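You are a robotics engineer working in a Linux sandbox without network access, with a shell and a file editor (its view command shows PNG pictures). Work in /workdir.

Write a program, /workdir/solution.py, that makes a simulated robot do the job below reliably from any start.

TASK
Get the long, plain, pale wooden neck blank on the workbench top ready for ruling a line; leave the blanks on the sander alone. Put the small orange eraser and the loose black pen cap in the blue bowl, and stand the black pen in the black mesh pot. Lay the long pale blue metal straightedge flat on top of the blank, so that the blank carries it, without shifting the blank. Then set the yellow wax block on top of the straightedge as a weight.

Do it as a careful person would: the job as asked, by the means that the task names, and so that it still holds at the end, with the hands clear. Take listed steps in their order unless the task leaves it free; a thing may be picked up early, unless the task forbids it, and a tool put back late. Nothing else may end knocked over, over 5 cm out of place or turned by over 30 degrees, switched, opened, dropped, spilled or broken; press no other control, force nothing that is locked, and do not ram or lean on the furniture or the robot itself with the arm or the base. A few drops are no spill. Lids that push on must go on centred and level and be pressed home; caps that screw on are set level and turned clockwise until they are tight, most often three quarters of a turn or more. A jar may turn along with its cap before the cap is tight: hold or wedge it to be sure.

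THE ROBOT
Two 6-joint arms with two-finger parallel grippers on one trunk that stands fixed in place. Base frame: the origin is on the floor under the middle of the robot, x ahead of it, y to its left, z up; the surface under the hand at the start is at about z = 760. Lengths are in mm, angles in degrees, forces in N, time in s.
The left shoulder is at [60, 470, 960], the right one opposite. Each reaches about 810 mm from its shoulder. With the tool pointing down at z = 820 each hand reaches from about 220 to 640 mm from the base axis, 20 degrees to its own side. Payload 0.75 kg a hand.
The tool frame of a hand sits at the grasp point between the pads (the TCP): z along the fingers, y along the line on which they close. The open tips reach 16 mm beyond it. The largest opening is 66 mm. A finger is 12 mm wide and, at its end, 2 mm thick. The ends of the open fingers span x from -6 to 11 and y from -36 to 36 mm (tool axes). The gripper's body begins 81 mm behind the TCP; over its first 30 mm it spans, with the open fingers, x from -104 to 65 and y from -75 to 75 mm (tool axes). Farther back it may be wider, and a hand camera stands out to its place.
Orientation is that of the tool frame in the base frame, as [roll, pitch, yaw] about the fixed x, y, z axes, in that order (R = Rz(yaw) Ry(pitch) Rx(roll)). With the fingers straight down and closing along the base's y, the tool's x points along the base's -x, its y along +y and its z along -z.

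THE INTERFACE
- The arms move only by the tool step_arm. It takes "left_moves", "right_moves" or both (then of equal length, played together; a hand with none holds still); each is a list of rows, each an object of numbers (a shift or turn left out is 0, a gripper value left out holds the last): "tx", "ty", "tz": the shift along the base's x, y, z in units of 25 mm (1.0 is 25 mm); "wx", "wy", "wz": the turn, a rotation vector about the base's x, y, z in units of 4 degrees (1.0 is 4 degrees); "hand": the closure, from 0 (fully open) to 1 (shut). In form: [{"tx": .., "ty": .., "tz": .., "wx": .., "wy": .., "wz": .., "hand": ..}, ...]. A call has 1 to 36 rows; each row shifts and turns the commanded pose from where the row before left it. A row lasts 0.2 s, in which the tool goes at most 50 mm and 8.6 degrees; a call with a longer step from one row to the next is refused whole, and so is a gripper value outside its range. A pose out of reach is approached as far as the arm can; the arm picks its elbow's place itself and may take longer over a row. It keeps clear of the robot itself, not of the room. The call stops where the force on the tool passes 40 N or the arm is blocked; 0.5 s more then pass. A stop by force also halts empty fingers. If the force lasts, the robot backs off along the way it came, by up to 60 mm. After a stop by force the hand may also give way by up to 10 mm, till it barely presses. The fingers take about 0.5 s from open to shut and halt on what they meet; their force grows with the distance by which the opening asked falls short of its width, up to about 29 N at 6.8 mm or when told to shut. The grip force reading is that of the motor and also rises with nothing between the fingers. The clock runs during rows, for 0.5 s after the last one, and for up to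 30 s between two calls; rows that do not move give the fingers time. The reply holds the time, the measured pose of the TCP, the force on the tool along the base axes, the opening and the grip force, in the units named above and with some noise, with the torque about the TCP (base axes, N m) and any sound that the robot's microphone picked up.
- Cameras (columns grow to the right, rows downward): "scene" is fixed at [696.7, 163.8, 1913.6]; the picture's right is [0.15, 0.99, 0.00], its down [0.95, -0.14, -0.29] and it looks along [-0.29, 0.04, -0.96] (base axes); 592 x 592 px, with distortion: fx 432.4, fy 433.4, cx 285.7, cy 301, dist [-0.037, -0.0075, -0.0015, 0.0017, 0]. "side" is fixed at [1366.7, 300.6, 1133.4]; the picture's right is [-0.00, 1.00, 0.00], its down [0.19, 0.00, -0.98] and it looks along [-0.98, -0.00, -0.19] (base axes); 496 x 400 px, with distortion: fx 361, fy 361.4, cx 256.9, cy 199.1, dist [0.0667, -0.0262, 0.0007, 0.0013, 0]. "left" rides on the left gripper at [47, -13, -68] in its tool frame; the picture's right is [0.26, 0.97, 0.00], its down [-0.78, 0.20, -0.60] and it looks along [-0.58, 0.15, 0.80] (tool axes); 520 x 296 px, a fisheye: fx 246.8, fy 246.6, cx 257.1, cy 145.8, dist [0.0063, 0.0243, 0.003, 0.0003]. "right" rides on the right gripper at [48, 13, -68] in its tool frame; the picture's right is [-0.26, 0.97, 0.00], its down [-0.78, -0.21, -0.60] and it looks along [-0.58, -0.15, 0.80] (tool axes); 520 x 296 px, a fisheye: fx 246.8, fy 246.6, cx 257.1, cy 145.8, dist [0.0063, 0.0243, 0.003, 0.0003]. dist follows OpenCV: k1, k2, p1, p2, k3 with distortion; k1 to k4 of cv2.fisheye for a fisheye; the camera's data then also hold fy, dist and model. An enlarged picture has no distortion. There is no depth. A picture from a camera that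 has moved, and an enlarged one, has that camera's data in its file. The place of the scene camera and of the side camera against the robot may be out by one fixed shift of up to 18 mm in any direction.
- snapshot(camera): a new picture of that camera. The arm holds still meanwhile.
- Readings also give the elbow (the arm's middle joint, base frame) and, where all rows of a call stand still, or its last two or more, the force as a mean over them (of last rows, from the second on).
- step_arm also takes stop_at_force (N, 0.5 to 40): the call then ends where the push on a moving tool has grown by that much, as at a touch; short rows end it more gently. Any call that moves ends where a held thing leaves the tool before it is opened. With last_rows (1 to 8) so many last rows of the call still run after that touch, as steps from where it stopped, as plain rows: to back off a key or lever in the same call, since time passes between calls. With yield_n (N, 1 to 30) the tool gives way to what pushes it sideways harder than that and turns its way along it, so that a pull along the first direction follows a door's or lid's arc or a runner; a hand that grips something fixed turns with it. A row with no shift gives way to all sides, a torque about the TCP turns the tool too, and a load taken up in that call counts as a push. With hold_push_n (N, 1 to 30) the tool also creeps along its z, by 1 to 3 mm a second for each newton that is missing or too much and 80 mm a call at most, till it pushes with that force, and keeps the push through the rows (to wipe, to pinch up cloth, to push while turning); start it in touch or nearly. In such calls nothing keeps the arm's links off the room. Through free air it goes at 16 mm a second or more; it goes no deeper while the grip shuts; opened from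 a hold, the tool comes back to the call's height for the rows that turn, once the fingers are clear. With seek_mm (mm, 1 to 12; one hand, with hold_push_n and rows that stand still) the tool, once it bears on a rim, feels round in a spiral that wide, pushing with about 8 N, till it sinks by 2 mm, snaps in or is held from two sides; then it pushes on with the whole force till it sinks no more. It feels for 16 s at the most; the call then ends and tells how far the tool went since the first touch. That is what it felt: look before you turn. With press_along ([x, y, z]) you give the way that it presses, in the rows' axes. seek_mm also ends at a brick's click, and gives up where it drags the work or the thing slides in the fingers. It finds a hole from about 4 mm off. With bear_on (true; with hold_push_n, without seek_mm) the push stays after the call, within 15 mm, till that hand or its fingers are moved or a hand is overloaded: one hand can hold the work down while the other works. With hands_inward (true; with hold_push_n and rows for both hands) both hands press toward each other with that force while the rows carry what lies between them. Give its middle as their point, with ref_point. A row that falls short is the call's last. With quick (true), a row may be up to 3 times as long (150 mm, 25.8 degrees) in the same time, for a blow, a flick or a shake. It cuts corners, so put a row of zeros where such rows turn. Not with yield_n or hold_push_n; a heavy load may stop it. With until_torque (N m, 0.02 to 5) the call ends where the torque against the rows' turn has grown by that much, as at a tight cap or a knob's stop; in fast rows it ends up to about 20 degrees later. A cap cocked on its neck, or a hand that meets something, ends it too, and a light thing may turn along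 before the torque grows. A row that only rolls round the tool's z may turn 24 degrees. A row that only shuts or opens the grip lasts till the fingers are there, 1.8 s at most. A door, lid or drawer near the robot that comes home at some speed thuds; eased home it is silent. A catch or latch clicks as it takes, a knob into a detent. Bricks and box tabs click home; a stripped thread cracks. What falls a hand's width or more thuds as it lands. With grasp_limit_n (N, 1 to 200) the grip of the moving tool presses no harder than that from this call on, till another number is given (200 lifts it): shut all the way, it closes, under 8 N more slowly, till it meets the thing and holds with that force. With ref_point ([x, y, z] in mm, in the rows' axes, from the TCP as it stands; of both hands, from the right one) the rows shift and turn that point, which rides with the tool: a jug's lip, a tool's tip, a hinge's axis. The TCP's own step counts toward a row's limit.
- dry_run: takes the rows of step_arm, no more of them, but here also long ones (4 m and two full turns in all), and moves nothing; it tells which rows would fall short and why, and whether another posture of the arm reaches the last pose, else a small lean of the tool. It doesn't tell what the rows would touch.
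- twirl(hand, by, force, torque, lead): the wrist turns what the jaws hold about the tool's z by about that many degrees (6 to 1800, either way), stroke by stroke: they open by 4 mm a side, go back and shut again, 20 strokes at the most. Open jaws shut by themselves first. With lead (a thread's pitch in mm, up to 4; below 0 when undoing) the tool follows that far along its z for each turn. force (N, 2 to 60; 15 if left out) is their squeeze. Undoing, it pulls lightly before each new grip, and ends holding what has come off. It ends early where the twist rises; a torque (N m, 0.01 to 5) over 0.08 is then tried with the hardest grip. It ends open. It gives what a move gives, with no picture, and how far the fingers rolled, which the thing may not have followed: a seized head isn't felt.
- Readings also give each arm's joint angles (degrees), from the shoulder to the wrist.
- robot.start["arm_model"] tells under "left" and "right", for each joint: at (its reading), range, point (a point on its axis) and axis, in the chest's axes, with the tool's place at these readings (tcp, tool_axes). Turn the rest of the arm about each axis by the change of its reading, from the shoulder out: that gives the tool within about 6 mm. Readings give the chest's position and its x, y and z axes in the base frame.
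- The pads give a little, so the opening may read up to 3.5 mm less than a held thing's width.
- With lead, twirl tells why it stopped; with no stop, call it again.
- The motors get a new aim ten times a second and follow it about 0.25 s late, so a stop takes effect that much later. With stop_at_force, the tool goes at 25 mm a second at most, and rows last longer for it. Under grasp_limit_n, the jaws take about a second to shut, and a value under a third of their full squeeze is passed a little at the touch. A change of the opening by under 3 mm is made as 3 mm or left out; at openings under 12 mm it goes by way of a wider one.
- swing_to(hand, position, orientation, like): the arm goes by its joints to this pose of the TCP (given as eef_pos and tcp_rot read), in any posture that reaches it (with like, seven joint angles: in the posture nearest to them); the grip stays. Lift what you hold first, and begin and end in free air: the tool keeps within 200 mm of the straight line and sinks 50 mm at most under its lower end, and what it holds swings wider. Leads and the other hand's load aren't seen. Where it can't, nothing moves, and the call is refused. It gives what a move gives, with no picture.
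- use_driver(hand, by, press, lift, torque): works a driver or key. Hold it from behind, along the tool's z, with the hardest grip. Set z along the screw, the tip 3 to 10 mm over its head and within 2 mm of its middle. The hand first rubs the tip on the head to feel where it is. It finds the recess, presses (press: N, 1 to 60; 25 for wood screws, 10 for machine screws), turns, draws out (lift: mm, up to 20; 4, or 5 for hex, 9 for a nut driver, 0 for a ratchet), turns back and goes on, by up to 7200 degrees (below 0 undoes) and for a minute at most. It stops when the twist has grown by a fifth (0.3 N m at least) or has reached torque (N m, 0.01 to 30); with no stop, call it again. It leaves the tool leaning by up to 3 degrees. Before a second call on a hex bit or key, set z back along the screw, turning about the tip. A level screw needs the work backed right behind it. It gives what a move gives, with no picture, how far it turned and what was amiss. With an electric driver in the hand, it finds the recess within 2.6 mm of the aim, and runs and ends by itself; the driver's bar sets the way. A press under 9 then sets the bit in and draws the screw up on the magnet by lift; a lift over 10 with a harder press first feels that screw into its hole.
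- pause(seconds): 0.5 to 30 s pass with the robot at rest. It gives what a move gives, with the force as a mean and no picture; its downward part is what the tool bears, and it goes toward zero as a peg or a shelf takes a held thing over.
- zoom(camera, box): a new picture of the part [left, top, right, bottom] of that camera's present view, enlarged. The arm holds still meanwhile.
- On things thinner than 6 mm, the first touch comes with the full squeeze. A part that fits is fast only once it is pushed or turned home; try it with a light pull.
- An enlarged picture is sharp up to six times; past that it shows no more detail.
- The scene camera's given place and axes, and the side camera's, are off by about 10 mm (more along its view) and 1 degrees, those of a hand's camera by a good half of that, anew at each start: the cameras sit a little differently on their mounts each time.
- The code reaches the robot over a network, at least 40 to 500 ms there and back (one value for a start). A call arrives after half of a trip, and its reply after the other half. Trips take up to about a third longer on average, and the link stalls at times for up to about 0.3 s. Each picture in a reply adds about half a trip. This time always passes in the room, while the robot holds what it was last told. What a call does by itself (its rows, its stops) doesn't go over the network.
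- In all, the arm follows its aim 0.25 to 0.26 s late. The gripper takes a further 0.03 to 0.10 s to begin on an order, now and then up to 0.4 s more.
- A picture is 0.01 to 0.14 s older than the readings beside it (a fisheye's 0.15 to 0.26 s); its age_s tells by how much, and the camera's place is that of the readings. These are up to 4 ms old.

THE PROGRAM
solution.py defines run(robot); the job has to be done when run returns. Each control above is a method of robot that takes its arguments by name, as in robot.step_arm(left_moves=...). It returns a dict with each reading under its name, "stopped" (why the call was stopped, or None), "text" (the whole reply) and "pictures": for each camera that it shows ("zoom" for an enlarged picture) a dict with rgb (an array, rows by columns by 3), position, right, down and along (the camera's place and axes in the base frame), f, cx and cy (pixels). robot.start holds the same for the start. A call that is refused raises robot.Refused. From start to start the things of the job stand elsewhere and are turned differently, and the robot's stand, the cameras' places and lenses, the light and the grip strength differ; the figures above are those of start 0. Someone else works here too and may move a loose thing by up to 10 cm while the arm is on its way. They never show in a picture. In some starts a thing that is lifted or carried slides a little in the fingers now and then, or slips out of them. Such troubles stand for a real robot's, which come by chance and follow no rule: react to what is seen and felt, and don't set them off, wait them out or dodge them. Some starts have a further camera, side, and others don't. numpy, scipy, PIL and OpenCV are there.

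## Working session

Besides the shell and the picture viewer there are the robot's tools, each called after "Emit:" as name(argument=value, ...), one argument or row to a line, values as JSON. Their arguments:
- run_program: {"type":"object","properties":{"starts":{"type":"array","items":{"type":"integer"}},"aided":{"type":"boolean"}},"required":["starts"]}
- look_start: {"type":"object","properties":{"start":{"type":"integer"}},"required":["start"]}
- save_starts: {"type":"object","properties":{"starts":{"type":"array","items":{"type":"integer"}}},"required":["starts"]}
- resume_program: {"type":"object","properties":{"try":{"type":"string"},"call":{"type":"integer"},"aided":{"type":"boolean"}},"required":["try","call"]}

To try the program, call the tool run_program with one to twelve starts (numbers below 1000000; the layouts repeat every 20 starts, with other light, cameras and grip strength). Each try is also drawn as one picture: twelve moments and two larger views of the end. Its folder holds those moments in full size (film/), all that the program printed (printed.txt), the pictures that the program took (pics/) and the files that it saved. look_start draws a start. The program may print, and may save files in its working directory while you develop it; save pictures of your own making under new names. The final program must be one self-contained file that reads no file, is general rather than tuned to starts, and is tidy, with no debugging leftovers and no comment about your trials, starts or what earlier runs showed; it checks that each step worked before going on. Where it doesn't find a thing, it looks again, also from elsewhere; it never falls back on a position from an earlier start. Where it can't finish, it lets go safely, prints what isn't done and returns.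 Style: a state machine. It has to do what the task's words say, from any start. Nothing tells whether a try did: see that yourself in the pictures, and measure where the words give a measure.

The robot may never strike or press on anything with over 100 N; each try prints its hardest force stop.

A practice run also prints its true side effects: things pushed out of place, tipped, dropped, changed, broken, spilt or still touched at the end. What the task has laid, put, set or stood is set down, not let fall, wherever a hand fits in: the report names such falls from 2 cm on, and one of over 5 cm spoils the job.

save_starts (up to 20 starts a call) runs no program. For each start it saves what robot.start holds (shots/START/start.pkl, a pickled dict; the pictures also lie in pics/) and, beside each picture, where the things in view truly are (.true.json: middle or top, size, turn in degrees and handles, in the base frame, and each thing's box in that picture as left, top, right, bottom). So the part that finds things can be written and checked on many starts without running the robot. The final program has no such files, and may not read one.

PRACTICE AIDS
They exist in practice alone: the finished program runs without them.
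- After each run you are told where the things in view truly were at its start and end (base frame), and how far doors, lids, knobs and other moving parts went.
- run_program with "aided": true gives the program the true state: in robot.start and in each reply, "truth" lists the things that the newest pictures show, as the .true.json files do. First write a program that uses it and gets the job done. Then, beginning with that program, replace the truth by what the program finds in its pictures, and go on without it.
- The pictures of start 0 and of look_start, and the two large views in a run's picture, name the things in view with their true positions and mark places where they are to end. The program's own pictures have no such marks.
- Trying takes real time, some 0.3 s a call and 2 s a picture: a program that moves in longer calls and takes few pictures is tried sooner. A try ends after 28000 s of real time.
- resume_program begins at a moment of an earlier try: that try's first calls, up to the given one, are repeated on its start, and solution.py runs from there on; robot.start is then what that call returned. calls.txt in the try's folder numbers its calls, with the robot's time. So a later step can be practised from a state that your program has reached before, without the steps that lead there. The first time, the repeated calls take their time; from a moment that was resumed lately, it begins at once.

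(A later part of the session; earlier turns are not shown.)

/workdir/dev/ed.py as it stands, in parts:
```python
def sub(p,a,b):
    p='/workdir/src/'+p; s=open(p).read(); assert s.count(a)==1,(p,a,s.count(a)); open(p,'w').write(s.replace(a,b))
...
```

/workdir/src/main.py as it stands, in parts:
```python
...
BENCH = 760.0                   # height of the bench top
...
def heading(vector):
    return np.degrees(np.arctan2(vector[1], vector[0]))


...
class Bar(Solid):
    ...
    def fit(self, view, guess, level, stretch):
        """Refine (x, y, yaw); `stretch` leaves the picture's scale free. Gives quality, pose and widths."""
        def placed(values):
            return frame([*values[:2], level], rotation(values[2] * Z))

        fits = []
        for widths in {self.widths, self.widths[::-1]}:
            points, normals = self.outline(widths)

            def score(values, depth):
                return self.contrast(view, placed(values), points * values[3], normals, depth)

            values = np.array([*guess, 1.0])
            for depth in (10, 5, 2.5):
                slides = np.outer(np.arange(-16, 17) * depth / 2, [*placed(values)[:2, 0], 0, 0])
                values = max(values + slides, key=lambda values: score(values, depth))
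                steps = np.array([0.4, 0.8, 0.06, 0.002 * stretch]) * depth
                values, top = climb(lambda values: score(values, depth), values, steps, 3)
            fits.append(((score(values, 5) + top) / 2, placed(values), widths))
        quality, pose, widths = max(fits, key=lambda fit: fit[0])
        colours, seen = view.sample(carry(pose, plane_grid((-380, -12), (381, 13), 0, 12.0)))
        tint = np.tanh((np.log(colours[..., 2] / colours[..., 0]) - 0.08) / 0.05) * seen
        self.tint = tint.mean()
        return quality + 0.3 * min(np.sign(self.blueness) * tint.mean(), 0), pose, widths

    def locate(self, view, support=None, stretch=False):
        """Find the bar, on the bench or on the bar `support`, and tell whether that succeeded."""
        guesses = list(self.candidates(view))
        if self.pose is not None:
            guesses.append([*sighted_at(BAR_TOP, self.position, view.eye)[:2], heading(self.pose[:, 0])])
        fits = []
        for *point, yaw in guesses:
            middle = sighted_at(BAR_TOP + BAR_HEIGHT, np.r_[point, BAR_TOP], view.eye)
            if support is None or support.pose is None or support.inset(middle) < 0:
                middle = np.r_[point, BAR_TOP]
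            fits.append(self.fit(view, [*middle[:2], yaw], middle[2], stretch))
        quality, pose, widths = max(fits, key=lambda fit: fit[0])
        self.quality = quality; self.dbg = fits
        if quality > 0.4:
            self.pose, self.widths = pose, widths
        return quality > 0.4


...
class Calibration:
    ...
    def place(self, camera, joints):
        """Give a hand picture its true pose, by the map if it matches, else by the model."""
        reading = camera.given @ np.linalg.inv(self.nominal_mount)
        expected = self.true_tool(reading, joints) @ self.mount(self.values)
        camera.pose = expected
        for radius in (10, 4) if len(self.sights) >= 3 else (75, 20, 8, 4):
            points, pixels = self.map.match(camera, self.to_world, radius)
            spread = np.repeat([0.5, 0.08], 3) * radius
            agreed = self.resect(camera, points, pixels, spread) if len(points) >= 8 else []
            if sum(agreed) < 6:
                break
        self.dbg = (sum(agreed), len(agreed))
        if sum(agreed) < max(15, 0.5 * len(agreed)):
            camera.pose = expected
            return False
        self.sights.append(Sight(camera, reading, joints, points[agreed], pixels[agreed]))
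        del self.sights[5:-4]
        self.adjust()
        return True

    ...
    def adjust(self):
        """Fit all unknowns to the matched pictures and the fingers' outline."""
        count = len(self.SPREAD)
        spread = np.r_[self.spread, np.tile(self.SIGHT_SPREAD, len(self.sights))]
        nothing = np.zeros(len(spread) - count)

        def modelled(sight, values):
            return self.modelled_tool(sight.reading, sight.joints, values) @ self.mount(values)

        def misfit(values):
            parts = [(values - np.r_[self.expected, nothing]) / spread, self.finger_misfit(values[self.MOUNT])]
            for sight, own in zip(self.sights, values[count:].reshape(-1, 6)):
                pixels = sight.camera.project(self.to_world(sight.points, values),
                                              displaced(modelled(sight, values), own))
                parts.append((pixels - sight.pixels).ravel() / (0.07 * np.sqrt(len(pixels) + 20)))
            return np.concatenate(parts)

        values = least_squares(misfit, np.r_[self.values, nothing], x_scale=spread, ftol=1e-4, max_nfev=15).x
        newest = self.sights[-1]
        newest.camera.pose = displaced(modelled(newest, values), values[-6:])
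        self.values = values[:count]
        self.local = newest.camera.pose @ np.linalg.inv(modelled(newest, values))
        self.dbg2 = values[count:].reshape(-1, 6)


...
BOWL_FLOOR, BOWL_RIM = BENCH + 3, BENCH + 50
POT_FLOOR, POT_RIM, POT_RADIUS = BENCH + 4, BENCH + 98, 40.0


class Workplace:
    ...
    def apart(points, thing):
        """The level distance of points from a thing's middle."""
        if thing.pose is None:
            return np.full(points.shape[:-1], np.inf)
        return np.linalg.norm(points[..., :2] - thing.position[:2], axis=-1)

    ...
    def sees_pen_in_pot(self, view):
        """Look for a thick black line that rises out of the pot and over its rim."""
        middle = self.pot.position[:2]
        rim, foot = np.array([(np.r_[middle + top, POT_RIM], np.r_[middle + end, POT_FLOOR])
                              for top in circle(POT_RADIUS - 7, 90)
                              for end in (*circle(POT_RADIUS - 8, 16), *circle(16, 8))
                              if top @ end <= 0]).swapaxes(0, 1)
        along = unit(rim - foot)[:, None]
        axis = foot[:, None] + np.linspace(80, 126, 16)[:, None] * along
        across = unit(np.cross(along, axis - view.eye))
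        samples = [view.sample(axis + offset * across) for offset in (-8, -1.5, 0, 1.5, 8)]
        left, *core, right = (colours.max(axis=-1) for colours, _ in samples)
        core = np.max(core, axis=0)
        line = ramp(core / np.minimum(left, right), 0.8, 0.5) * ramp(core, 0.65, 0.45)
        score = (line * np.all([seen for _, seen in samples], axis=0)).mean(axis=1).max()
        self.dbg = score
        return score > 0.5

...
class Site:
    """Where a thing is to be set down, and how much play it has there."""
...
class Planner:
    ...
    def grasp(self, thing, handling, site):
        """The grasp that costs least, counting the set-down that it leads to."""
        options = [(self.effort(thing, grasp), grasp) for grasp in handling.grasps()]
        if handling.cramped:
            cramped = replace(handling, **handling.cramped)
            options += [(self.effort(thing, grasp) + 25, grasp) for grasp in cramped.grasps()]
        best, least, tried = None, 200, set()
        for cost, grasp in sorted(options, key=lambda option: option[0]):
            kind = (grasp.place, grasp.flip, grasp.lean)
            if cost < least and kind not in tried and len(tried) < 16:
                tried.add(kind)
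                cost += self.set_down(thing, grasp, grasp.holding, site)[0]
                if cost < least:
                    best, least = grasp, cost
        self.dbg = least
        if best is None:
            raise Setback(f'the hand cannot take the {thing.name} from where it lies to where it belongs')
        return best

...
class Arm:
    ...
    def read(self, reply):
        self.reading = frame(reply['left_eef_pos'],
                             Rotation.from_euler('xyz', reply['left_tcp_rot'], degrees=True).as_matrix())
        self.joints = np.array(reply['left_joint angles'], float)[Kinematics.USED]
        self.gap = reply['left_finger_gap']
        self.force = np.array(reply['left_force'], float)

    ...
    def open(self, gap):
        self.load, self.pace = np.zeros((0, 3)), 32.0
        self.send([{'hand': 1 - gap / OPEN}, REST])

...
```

```bash
cd /workdir; cat src/p8_job.py; cat dev/tail.py dev/drops.py
```

```text
# ---------------------------------------------------------------------------------- the steps of the job

ALL_WAYS = tuple(range(0, 360, 30))

ERASER = Handling(width=22, opening=40, letting_go=30, tip_height=2.5, force=12, places=(8,),
                  cramped=dict(opening=30, places=(-8, 8), leans=(0, 20, 40), rolls=(0, 10, 20)))
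CAP = Handling(width=12, opening=27, letting_go=20, tip_height=0.5, force=10, touch=3.5,
               cramped=dict(opening=19, leans=(0, 20, 40), rolls=(0, 10, 20)))
PEN = Handling(width=9, opening=23, letting_go=34, tip_height=0.5, force=14, touch=3.5,
               places=(-38, 38), leans=(10, 20, 30), rolls=(0,),
               cramped=dict(opening=16, places=(-52, -25, 25, 52), leans=(10, 25, 40), rolls=(0, 10, 20)))
BAR = Handling(width=44, opening=60, letting_go=64, tip_height=-16, force=200,
               leans=(0,), rolls=(0,), lift=42, pace=9)
BAR_END = replace(BAR, opening=OPEN, letting_go=OPEN, places=(-450, 450), lift=12, pace=6)
WAX = Handling(width=45, opening=OPEN, letting_go=OPEN, tip_height=6, force=18, leans=(0, 10, 20), rolls=(0, 8),
               cramped=dict(opening=55, places=(-12, 0, 12), leans=(0, 15, 30), rolls=(0, 8, 16)))


class State(Enum):
    CALIBRATE = auto()
    SURVEY = auto()
    CHOOSE = auto()
    SEARCH = auto()
    APPROACH = auto()
    GRASP = auto()
    CARRY = auto()
    SET_DOWN = auto()
    SWING = auto()
    CHECK = auto()
    RECOVER = auto()
    FINISH = auto()
    END = auto()


def hand_pose(position, yaw, lean=0.0, toward=0.0):
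    """Fingers down and turned by `yaw`, then leant so that they point toward a compass heading."""
    return frame(position, rotation(lean * rotation(toward * Z) @ -Y) @ rotation(yaw * Z) @ DOWN)


def viewing(point, turned_as):
    """The hand, turned as in the given pose, placed so that its camera has the point well in view."""
    return frame(point + 10 * Z, turned_as[:3, :3]) @ frame([10, 0, -HOVER - 30])


class Step:
    """One thing, how it is handled and what it is to go in or on."""

    after_grasp = State.CARRY

    def __init__(self, job, task, thing, target, handling):
        self.job, self.place = job, job.workplace
        self.task, self.thing, self.target, self.handling = task, thing, target, handling

    def search(self):
        """Look for the thing or the target, whichever is missing, with the hand camera."""
        missing = self.target if self.target.pose is None else self.thing
        return any(self.place.find(missing, view) for view in self.job.search_views())

    def see_thing(self):
        """With the hand near the thing: find it afresh, if need be from other sides."""
        other_views = self.job.views_round(self.thing.position)
        return self.job.refind(self.thing) or any(self.place.find(self.thing, view, 130) for view in other_views)

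    def lookout(self, hover):
        """The tool pose, at or near this one above the site, from which the target is seen."""
        return hover

    def see_target(self):
        """With the thing held near its site: find the target afresh."""
        return self.job.refind(self.target)

    def see_result(self):
        """With the hand raised again: find the thing where it was set down."""
        self.job.look_at(self.thing.position, self.job.arm.pose)
        return self.job.refind(self.thing)


class PutInBowl(Step):
    def site(self):
        """Off the middle, to leave room for the other thing."""
        return Site(np.r_[self.target.position[:2], BOWL_FLOOR], ALL_WAYS, (5, 5, 10, 6, 6, 4),
                    aside=19 - 0.3 * self.handling.width, early=20)

    def see_result(self):
        self.job.look_at(self.thing.position, self.job.arm.pose)
        return self.job.refind(self.target) and self.job.refind(self.thing)

    def done(self):
        return self.thing.pose is not None and self.place.apart(self.thing.position, self.target) < 48


class StandInPot(Step):
    def site(self):
        return Site(np.r_[self.target.position[:2], POT_FLOOR], ALL_WAYS, (4, 4, 10, 6, 6, 0),
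                    upright=True, hover=POT_RIM - POT_FLOOR + 20, early=50)

    def lookout(self, hover):
        """The fingers hide the pot from their own camera, so the hand has to leave it to the other."""
        arm, planner = self.job.arm, self.job.planner
        for pose in (frame([*shift, 0]) @ hover for reach in range(0, 200, 30) for shift in circle(reach, 8)):
            if (planner.strain(pose) + planner.crowding(pose, arm.gap, self.thing) < planner.strain(hover) + 20
                    and arm.leaves_in_sight(pose, carry(self.target.pose, self.target.body)) > 0.8):
                return pose
        return hover

    def see_target(self):
        return self.place.find(self.target, self.job.scene_view([self.target.position]), 130)

    def see_in_pot(self):
        """Look over the pot's rim, keeping clear of the pen that may stand there."""
        self.place.pen_in_pot = True
        views = self.job.views_round(np.r_[self.target.position[:2], POT_RIM + 10])
        self.place.pen_in_pot = any(map(self.place.sees_pen_in_pot, views))
        return self.place.pen_in_pot

    def see_result(self):
        """The pen shows in the pot or, black against black, it lies nowhere round the standing pot."""
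        self.thing.pose, before = None, self.target.position
        if not self.see_in_pot():
            self.place.pen_in_pot = True
            self.job.survey()
            self.place.pen_in_pot &= self.place.apart(before, self.target) < 20
        return self.place.pen_in_pot

    def search(self):
        return (self.target.pose is not None and self.see_in_pot()) or super().search()

    def done(self):
        return self.place.pen_in_pot


class BarStep(Step):
    """The bars are too long for the hand camera: it places the hand, and the scene camera the bars."""

    def see_thing(self):
        self.job.hand_view()
        return self.place.find_bars(self.job.scene_view([]))

    see_result = see_thing


class MakeRoom(BarStep):
    """Needed only where the straightedge lies so near the blank that no finger fits in between."""

    after_grasp = State.SWING

    def offset(self):
        """How far the straightedge's middle lies aside of the blank's."""
        return self.target.local(self.thing.position)[1]

    def site(self):
        """Swung about the end that lies beside the blank, so that the middle moves away from it."""
        along = np.sign(self.thing.local(self.target.position)[0]) * self.thing.length / 2
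        pivot = carry(self.thing.pose, along * X)
        away = np.sign(self.offset()) * (74 - abs(self.offset())) * self.target.pose[:3, 1]
        middle = pivot + unit(self.thing.position + away - pivot) * abs(along)
        return Site(np.r_[middle[:2], BENCH], (heading((pivot - middle) / along),), (0,) * 6, hover=self.handling.lift)

    def done(self):
        return self.target.pose is None or self.place.blank_covered or abs(self.offset()) > 65


class LayStraightedge(BarStep):
    def site(self):
        along = np.clip(self.target.local(self.thing.position)[0], -90, 90)
        return Site(carry(self.target.pose, along * X), (heading(self.target.pose[:, 0]),), (0,) * 6, hover=20)

    def see_target(self):
        """The blank is hidden under the straightedge now; the hand camera checks where the hand is."""
        self.job.hand_view()
        return True

    def done(self):
        if not self.place.blank_covered:
            return False
        ends = carry(self.target.pose, np.outer((-0.5, 0.5), self.target.length * X))
        return np.abs(self.thing.local(ends)[:, 1]).max() < 11


class WeighDown(Step):
    def site(self):
        along = self.target.local(self.place.blank.position)[0] / 2
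        yaw = heading(self.target.pose[:, 0])
        return Site(carry(self.target.pose, along * X), (yaw, yaw + 180), (15, 0, 0, 0, 0, 0), hover=35)

    def see_target(self):
        self.job.hand_view()
        return self.place.find_bars(self.job.scene_view([]))

    def done(self):
        return self.thing.pose is not None and self.target.inset(self.thing.position) > 11


# ---------------------------------------------------------------------------------- the state machine

class Job:
    PARKED = [hand_pose((100, 200, 1150), -70), hand_pose((170, 700, 1150), 60)]    # out of the camera's way
    RIGHT_STOWED = np.array([130, -80, 1140])
    MOST_TRIES = 18             # fresh starts and setbacks, for each step

    def __init__(self, robot):
        self.robot = robot
        self.arm = Arm(robot)
        self.workplace = place = Workplace()
        self.planner = Planner(self.arm.kinematics, place)
        self.steps = [
            PutInBowl(self, 'put the eraser in the bowl', place.eraser, place.bowl, ERASER),
            PutInBowl(self, 'put the pen cap in the bowl', place.cap, place.bowl, CAP),
            StandInPot(self, 'stand the pen in the pot', place.pen, place.pot, PEN),
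            MakeRoom(self, 'make room beside the straightedge', place.straightedge, place.blank, BAR_END),
            LayStraightedge(self, 'lay the straightedge on the blank', place.straightedge, place.blank, BAR),
            WeighDown(self, 'set the wax block on the straightedge', place.wax, place.straightedge, WAX)]
        self.step = self.grasp = self.holding = self.picked_at = self.goal = self.lost_at = None
        self.tries = Counter()
        self.calibrated = self.surveyed = False

    def run(self):
        handlers = {State.CALIBRATE: self.calibrate, State.SURVEY: self.survey, State.CHOOSE: self.choose,
                    State.SEARCH: self.search, State.APPROACH: self.approach, State.GRASP: self.take,
                    State.CARRY: self.bring, State.SET_DOWN: self.set_down, State.SWING: self.swing,
                    State.CHECK: self.check, State.RECOVER: self.recover, State.FINISH: self.finish}
        state = State.CALIBRATE
        while state is not State.END:
            try:
                state = handlers[state]()
            except Exception as setback:    # also a refused call, or a picture that cannot be evaluated
                print(f'{state.name}: {setback}')
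                state = State.END if state is State.FINISH else self.one_more_try(State.RECOVER)
        undone = [step.task for step in self.steps if not step.done()]
        print('Not done: ' + '; '.join(undone) if undone else 'All steps are done.')

    def one_more_try(self, state):
        """Go on to this state, unless the present step has had all its tries."""
        self.tries[self.step] += 1
        return state if self.tries[self.step] <= self.MOST_TRIES else State.FINISH

    # -- looking and travelling

    def hand_view(self):
        camera = self.arm.hand_camera()
        self.arm.match(camera, self.arm.joints)
        return View([camera]).balance(self.workplace.bare_bench())

    def scene_view(self, spots):
        return View(self.arm.scene_cameras(spots)).balance(self.workplace.bare_bench())

    def whole_bench(self):
        return self.scene_view([self.workplace.blank.position + [110, y, 0] for y in (380, 30, -300)])

    def refind(self, thing):
        """Look for a thing near its last place with the hand camera and, failing that, from above."""
        return (self.workplace.find(thing, self.hand_view(), 130)
                or self.workplace.find(thing, self.scene_view([thing.position]), 130))

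    def travel(self, goal, near=4.0):
        """Go up as far as needed, across, and down to the goal."""
        arm = self.arm
        if np.linalg.norm(difference(goal, arm.pose) * np.repeat([1, 3], 3)) < near:
            return
        moved = self.step.thing if len(arm.load) else None
        poses = self.planner.way(arm.pose, goal, arm.gap, arm.load, moved)
        if poses[0][2, 3] > arm.pose[2, 3] + 3:
            arm.settle(poses[0], near=6, tries=2)
        arm.follow(poses[1:])
        arm.settle(goal, near, tries=2)

    def look_at(self, point, turned_as):
        self.travel(self.planner.clear_above(viewing(point, turned_as), self.arm.gap), near=12)

    def views_round(self, point):
        """Hand pictures of a point from three sides."""
        for toward in heading(point - self.arm.kinematics.shoulder) + np.array([0, 35, -35]):
            leant = {lean: hand_pose(0, toward, lean, toward) for lean in range(0, 51, 10)}
            best = min(leant, key=lambda lean: self.planner.strain(viewing(point, leant[lean])) + abs(lean - 30) / 9)
            self.look_at(point, leant[best])
            yield self.hand_view()

    def search_views(self):
        """Hand pictures of the place where a thing last left the fingers, and then of the whole bench."""
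        if self.lost_at is not None:
            yield from self.views_round(self.lost_at)
        for pose in self.lookouts():
            self.travel(self.planner.clear_above(pose, self.arm.gap), near=25)
            yield self.hand_view()

    def park(self):
        pose = self.PARKED[0 if self.calibrated else self.tries[None] % 2]
        if self.workplace.blank.pose is None:
            self.arm.follow(self.planner.arc(self.arm.pose, pose, [TIP])[1:])
        else:
            self.travel(pose, near=40)

    def lookouts(self):
        """Hand poses from which its camera sees the bench in different ways."""
        middle = np.r_[self.workplace.blank.position[:2], BENCH + 12 * (self.tries[self.step] % 3)]
        return [hand_pose(middle + offset, *turn) for offset, *turn in (
            ((20, 0, 240), 0), ((0, 70, 155), -90), ((30, 100, 155), 60),
            ((140, -30, 165), -20, 15, -20), ((40, -210, 185), -30, 25, -50))]

    def take_stock(self, view):
        place = self.workplace
        settled = [step.thing for step in self.steps if step.done()]
        if not place.find_bars(view):
            raise Setback('the blank and the straightedge are not in sight')
        for thing in place.things:
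            if not place.find(thing, view) and thing not in settled:
                thing.pose = None
        place.pen_in_pot &= place.pen.pose is None

    # -- the states

    def calibrate(self):
        arm, place = self.arm, self.workplace
        right = frame(self.robot.pause(seconds=0.5)['right_eef_pos'])
        if right[1, 3] > -200:
            self.robot.step_arm(right_moves=rows_between([right, frame(self.RIGHT_STOWED)], 30))
        self.park()
        arm.calibration = calibration = Calibration(arm.kinematics, arm.calibration.nominal_mount)
        place.blank.pose = None
        if not place.find_bars(self.scene_view([]), stretch=True):
            raise Setback('the blank and the straightedge are not in sight')
        view = self.whole_bench()
        calibration.map = BenchMap(view, place.blank, place.straightedge)
        pictures = []
        for pose in self.lookouts():
            self.travel(pose, near=25)
            if not pictures:
                arm.measure_play()
            pictures.append((arm.hand_camera(), arm.joints))
        if not calibration.fit_fingers([camera for camera, _ in pictures], arm.gap):
            raise Setback('the hand camera does not show the fingers clearly')
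        if sum(arm.match(*picture) for picture in pictures) < 3:
            raise Setback('the hand camera does not recognise the bench')
        calibration.fix_map()
        for camera in view.cameras:
            camera.pose = calibration.scene_pose(camera)
        self.take_stock(view)
        self.calibrated = True
        return State.CHOOSE

    def survey(self):
        self.park()
        self.take_stock(self.whole_bench())
        self.surveyed = True
        return State.CHOOSE

    def choose(self):
        self.step = next((step for step in self.steps if not step.done()), None)
        if self.step is None:
            return State.FINISH if self.surveyed else State.SURVEY
        self.surveyed = False
        missing = self.step.thing.pose is None or self.step.target.pose is None
        return self.one_more_try(State.SEARCH if missing else State.APPROACH)

    def search(self):
        if not self.step.search():
            raise Setback(f'the {self.step.thing.name} or the {self.step.target.name} is nowhere to be seen')
        return State.CHOOSE

    def approach(self):
        step, thing = self.step, self.step.thing
        self.grasp = self.planner.grasp(thing, step.handling, step.site())
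        before, effort = thing.pose, self.planner.effort(thing, self.grasp)
        self.travel(thing.pose @ self.grasp.lookout, near=7)
        self.arm.open(self.grasp.handling.opening)
        if not step.see_thing():
            raise Setback(f'the {thing.name} is no longer where it was')
        change = difference(thing.pose, before)
        as_planned = (np.linalg.norm(change[:3]) < 30 and np.linalg.norm(change[3:]) < 25
                      and self.planner.effort(thing, self.grasp) < 1.5 * effort + 25)
        return State.GRASP if as_planned and not step.done() else State.CHOOSE

    def take(self):
        arm, thing, handling = self.arm, self.step.thing, self.step.handling
        self.travel(thing.pose @ self.grasp.lookout, near=30)
        self.picked_at = thing.pose @ self.grasp.approach
        arm.lower(raised(self.picked_at, -handling.touch), slack=handling.touch + 4, early=handling.touch + 4)
        arm.shut(handling.force)
        if not 0.6 * handling.width - 1.5 < arm.gap < handling.width + 5:
            raise Setback(f'the fingers shut to {arm.gap:.0f} mm, which is not the width of the {thing.name}')
        if thing is self.workplace.straightedge:
            arm.calibration.map.forget_bars()
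        self.holding = self.grasp.holding
        arm.hold(carry(np.linalg.inv(self.holding), thing.body), handling.pace)
        arm.settle(raised(self.picked_at, handling.lift), near=5, tries=3)
        return self.step.after_grasp

    def bring(self):
        step = self.step
        for _ in range(4):
            site = step.site()
            _, self.goal = self.planner.set_down(step.thing, self.grasp, self.holding, site)
            self.travel(step.lookout(raised(self.goal, site.hover)))
            if not step.see_target():
                raise Setback(f'the {step.target.name} is no longer where it was')
            shift = step.site().middle - site.middle
            if np.linalg.norm(shift) < 12:
                self.goal = frame(shift) @ self.goal
                return State.SET_DOWN
        raise Setback(f'the {step.target.name} is somewhere else at each look')

    def set_down(self):
        site = self.step.site()
        self.travel(raised(self.goal, site.hover), near=15)
        self.let_go(raised(self.goal, -1.5), site.early)
        self.step.thing.pose = self.goal @ np.linalg.inv(self.holding)
        return State.CHECK

    def swing(self):
        """Draw the raised end of the straightedge aside while its other end rests on the bench."""
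        site = self.step.site()
        goal = frame(site.middle + BAR_HEIGHT * Z, rotation(site.yaws[0] * Z)) @ self.holding
        self.arm.straight_to(raised(goal, site.hover))
        self.let_go(goal, early=np.inf)
        return State.SURVEY

    def let_go(self, goal, early):
        self.arm.lower(goal, slack=12, early=early)
        self.arm.open(self.step.handling.letting_go)
        self.arm.settle(raised(self.arm.pose, HOVER), near=10, tries=2)

    def check(self):
        self.arm.open(OPEN)
        if not (self.step.see_result() and self.step.done()):
            raise Setback(f'the {self.step.thing.name} is not seen where it was set down')
        return State.CHOOSE

    def recover(self):
        arm = self.arm
        arm.wait()
        if not self.calibrated:
            return State.CALIBRATE
        if arm.holds_something and self.step.after_grasp is State.SWING:
            self.let_go(raised(arm.pose, -self.step.handling.lift), early=np.inf)
        if arm.holds_something:
            self.travel(raised(self.picked_at, self.step.handling.lift))
            view = self.whole_bench()
            for thing in (self.workplace.bowl, self.workplace.pot):
                self.workplace.find(thing, view)
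            return State.CARRY
        if len(arm.load):
            self.lost_at = np.r_[arm.pose[:2, 3], BENCH]
        arm.open(max(arm.gap, self.grasp.handling.opening if self.grasp else 0))
        arm.settle(raised(arm.pose, np.clip(BENCH + 220 - arm.pose[2, 3], 0, HOVER)), near=10, tries=2)
        return State.SURVEY

    def finish(self):
        self.arm.wait()
        if self.arm.holds_something:
            self.travel(raised(self.picked_at, self.step.handling.lift))
            self.let_go(self.picked_at, early=np.inf)
        self.arm.open(OPEN)
        self.park()
        return State.END


def run(robot):
    Job(robot).run()


# ---- development logging
import pickle, traceback, time
exec(_DROPS)
class _Proxy:
    def __init__(s, robot):
        s.r=robot; s.start=robot.start; s.Refused=robot.Refused; s.log=[('start',{},robot.start,None)]; s.job=None; s.out=open('trace.txt','w'); s.truth={}; s.n=0; s.t=0; s.state=''; s.drop=DROPS(robot.start)
    def say(s,*a): print(*a,file=s.out); s.out.flush()
    def held(s,r,T):
        j=s.job
        if not len(j.arm.load): return ''
        t=next((t for t in r.get('truth') or [] if t['name']==_N[j.step.thing.name]),None)
        return f"held {np.round((np.array(t['centre'])-T[:3,3])@T[:3,:3])} tilt {t['tilt']} z{t['foot_top_z']}" if t else ''
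    def __getattr__(s,name):
        def call(**kw):
            D=next((d for d in s.drop if name=='step_arm' and 'left_moves' in kw and len(s.job.arm.load) and s.job.step.thing.name==d[0] and s.state==d[1] and len(kw['left_moves'])>d[3]),None)
            if D:
                rows=kw['left_moves']; k=max(1,int(round(D[2]*(len(rows)-3)))); s.say('## drop',D,k,len(rows)); s.drop.remove(D)
                call(left_moves=rows[:k]+[{'tx':0}]*2); call(left_moves=[{'hand':0.0},{'tx':0}]); r=dict(call(left_moves=[{'hand':1.0},{'tx':0}])); r['stopped']='test drop'; return r
            r=getattr(s.r,name)(**kw); s.n+=1
            for t in r.get('truth') or []: s.truth[t['name']]=t
            j=s.job; C=j.arm.calibration
            s.log.append((name,kw,r,dict(values=C.values.copy(),local=C.local.copy(),load=j.arm.load.copy(),holding=j.holding,poses={t.name:t.pose for t in j.workplace.things+[j.workplace.blank,j.workplace.straightedge]})))
            if 'left_eef_pos' in r and name=='step_arm':
                s.t=r['time']; rows=kw.get('left_moves',[]); d=np.array([[q.get(k,0) for k in('tx','ty','tz')] for q in rows]).reshape(-1,3).sum(0)*25
                T=C.true_tool(frame(r['left_eef_pos'],Rotation.from_euler('xyz',r['left_tcp_rot'],degrees=True).as_matrix()),np.array(r['left_joint angles'])[Kinematics.USED])
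                s.say(f'  {s.n} t{s.t:.0f} {len(rows)}r d',np.round(d,1),'tip',np.round(carry(T,TIP),1),'F',np.round(r['left_force']),'gap',r['left_finger_gap'],r['stopped'] or '',s.held(r,T))
            return r
        return call
_N={'eraser':'eraser','pen cap':'pen cap','pen':'ballpoint pen','wax block':'wax block','bowl':'parts bowl','pot':'pen pot','straightedge':'straightedge','neck blank':'long neck blank'}
def run(robot):
    np.set_printoptions(precision=2,suppress=True,linewidth=200)
    P=_Proxy(robot)
    import builtins; globals()['print']=lambda *a,**k:(builtins.print(*a,**k),None if k else P.say('!!',*a))
    def tr(name):
        t=P.truth.get(_N[name]); return f"true {t['centre']} yaw {t['yaw']} tilt {t['tilt']} z{t['foot_top_z']}" if t else ''
    def wrap(cls,name,show):
        f=getattr(cls,name); f=getattr(f,'orig',f)
        def g(self,*a,**k):
            r=f(self,*a,**k); P.say(show(self,r,*a,**k)); return r
        g.orig=f; setattr(cls,name,g)
    pz=lambda t: f'{np.round(t.pose[:3,3],1)} yaw {heading(t.pose[:,0]):.2f}' if t.pose is not None else 'none'
    wrap(Workplace,'find',lambda s,r,t,v,rad=None:f" find {t.name} {'hand' if v.cameras[0].fisheye else 'scene'} {r} q{np.round(sorted([f[0] for f in s.dbg],reverse=True)[:4],2)} {pz(t)} {tr(t.name)}")
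    wrap(Bar,'locate',lambda s,r,*a,**k:f" bar {s.name} {r} q{s.quality:.2f} {pz(s)} {tr(s.name)}")
    wrap(Calibration,'place',lambda s,r,*a:f" place {r} {int(s.dbg[0])}/{s.dbg[1]} own {np.round(s.dbg2[-1],2) if r else ''}")
    wrap(Planner,'grasp',lambda s,r,*a:f" grasp {r.place,r.flip,r.lean,r.roll} cost {s.dbg:.0f}")
    wrap(Arm,'lower',lambda s,r,goal,**k:f" lowered err {np.round(difference(s.pose,goal),2)}")
    wrap(Arm,'measure_play',lambda s,r:f" play {s.play}")
    wrap(Workplace,'sees_pen_in_pot',lambda s,r,v:f" pen in pot {s.dbg:.2f} {tr('pen')}")
    job=Job.__new__(Job); P.job=job; job.__init__(P)
    def noted(name,st):
        f=getattr(job,name)
        def g():
            P.state=st; P.say(f'{st} {job.step.thing.name if job.step else ""} call {P.n} t{P.t:.0f}')
            try: return f()
            except Setback: raise
            except Exception: P.say('!! EXC',traceback.format_exc()); builtins.print('EXC',traceback.format_exc()[-400:]); raise
        setattr(job,name,g)
    for name,st in dict(calibrate='CALIBRATE',survey='SURVEY',choose='CHOOSE',search='SEARCH',approach='APPROACH',take='GRASP',bring='CARRY',set_down='SET_DOWN',swing='SWING',check='CHECK',recover='RECOVER',finish='FINISH').items(): noted(name,st)
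    try: job.run()
    finally:
        P.say('calib',job.arm.calibration.values); pickle.dump(P.log,open('log.pkl','wb'))
def DROPS(start):
    return []
```

```bash
cd /workdir; cp -r src dev/src_hooks; cat > dev/e_.py <<'EOF'
from ed import *
sub('p5_world.py', "return np.full(points.shape[:-1], np.inf)", "return np.full(points.shape[:-1], FAR)")
sub('p5_world.py', "POT_FLOOR, POT_RIM, POT_RADIUS = BENCH + 4, BENCH + 98, 40.0\n", "POT_FLOOR, POT_RIM, POT_RADIUS = BENCH + 4, BENCH + 98, 40.0\nFAR = 1e6                       # distance from a thing that has not been found\n")
sub('p2_bars.py', "        self.tint = tint.mean()\n", "")
sub('p2_bars.py', "        self.quality = quality; self.dbg = fits\n", "")
sub('p4_calib.py', "        self.dbg = (sum(agreed), len(agreed))\n", "")
sub('p4_calib.py', "        self.dbg2 = values[count:].reshape(-1, 6)\n", "")
sub('p5_world.py', "        self.dbg = fits\n", "")
sub('p5_world.py', "        self.dbg = score\n", "")
sub('p6_plan.py', "        self.dbg = least\n", "")
EOF
cat dev/ed.py; cd dev && python e_.py; cd ../src; cat p[0-9]*.py > main.py; grep -n "dbg\|quality =\|self.tint" main.py; awk 'length>118{print FILENAME": "FNR": "length}' main.py; python -m pyflakes main.py 2>&1 | head; tail -c 100 main.py | od -c | tail -3
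```

```text
def sub(p,a,b):
    p='/workdir/src/'+p; s=open(p).read(); assert s.count(a)==1,(p,a,s.count(a)); open(p,'w').write(s.replace(a,b))
def between(p,a,b,new):
    p='/workdir/src/'+p; s=open(p).read(); assert s.count(a)==1,(p,a,s.count(a)); i=s.index(a); j=s.index(b,i) if b else len(s); open(p,'w').write(s[:i]+new+s[j:])
556:        quality = hit / (max(shown, 0.4) + stray)
main.py: 1447: 119
python3.13: No module named pyflakes
0000120               J   o   b   (   r   o   b   o   t   )   .   r   u
0000140   n   (   )  \n
0000144
```

```bash
cd /workdir; python - <<'EOF'
import ast,re,collections
s=open('src/main.py').read(); t=ast.parse(s)
names=collections.Counter()
for n in ast.walk(t):
    if isinstance(n,ast.Name) and isinstance(n.ctx,ast.Load): names[n.id]+=1
    if isinstance(n,ast.Attribute) and isinstance(n.ctx,ast.Load): names[n.attr]+=1
for n in ast.walk(t):
    if isinstance(n,(ast.FunctionDef,ast.ClassDef)) and not names[n.name]: print('unused def',n.name)
    if isinstance(n,ast.Name) and isinstance(n.ctx,ast.Store) and not names[n.id]: print('unused name',n.id,n.lineno)
    if isinstance(n,ast.Attribute) and isinstance(n.ctx,ast.Store) and not names[n.attr]: print('unused attr',n.attr,n.lineno)
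    if isinstance(n,(ast.Import,ast.ImportFrom)):
        for a in n.names:
            if not names[a.asname or a.name]: print('unused import',a.name)
    if isinstance(n,ast.FunctionDef):
        used={m.id for m in ast.walk(n) if isinstance(m,ast.Name)}
        for a in n.args.args:
            if a.arg not in used and a.arg!='self': print('unused arg',n.name,a.arg)
print(collections.Counter(len(l)//10*10 for l in s.split('\n') if len(l)>=100))
EOF
sed -n 1440,1449p src/main.py; grep -n '^$' src/main.py | awk -F: 'p+1==$1{c++; if(c>=2)print $1} p+1!=$1{c=0} {p=$1}'
```

```text
unused def __init__
unused def __init__
unused def __post_init__
unused def __init__
unused def __init__
unused def __init__
unused def __init__
unused def __init__
unused def __init__
unused def __init__
unused name _ 112
unused name _ 113
unused name _ 373
unused name _ 524
unused name _ 1204
unused name _ 1216
unused name _ 1680
unused name _ 553
unused name _ 1265
unused name _ 1027
unused name _ 1682
unused name _ 460
unused name _ 885
unused name _ 1039
unused name _ 1620
unused name _ 888
Counter({100: 73, 110: 23})

    def site(self):
        """Swung about the end that lies beside the blank, so that the middle moves away from it."""
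        along = np.sign(self.thing.local(self.target.position)[0]) * self.thing.length / 2
        pivot = carry(self.thing.pose, along * X)
        away = np.sign(self.offset()) * (74 - abs(self.offset())) * self.target.pose[:3, 1]
        middle = pivot + unit(self.thing.position + away - pivot) * abs(along)
        return Site(np.r_[middle[:2], BENCH], (heading((pivot - middle) / along),), (0,) * 6, hover=self.handling.lift)

    def done(self):
```

```bash
cd /workdir; cat > dev/e_.py <<'EOF'
from ed import *
sub('p8_job.py', "        return Site(np.r_[middle[:2], BENCH], (heading((pivot - middle) / along),), (0,) * 6, hover=self.handling.lift)\n",
"        yaw = heading((pivot - middle) / along)\n        return Site(np.r_[middle[:2], BENCH], (yaw,), (0,) * 6, hover=self.handling.lift)\n")
EOF
cd dev && python e_.py; cd ..; python - <<'EOF'
s=open('dev/tail.py').read()
s=s.replace(" q{np.round(sorted([f[0] for f in s.dbg],reverse=True)[:4],2)}","").replace(" q{s.quality:.2f}","").replace(" {int(s.dbg[0])}/{s.dbg[1]} own {np.round(s.dbg2[-1],2) if r else ''}","").replace(" cost {s.dbg:.0f}","").replace("{s.dbg:.2f}","{r}")
open('dev/tail.py','w').write(s)
EOF
cd src; cat p[0-9]*.py > main.py; cp main.py ../solution.py; cd ..; python -W error -c "import solution" && wc -l solution.py
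```

```text
1749 solution.py
```

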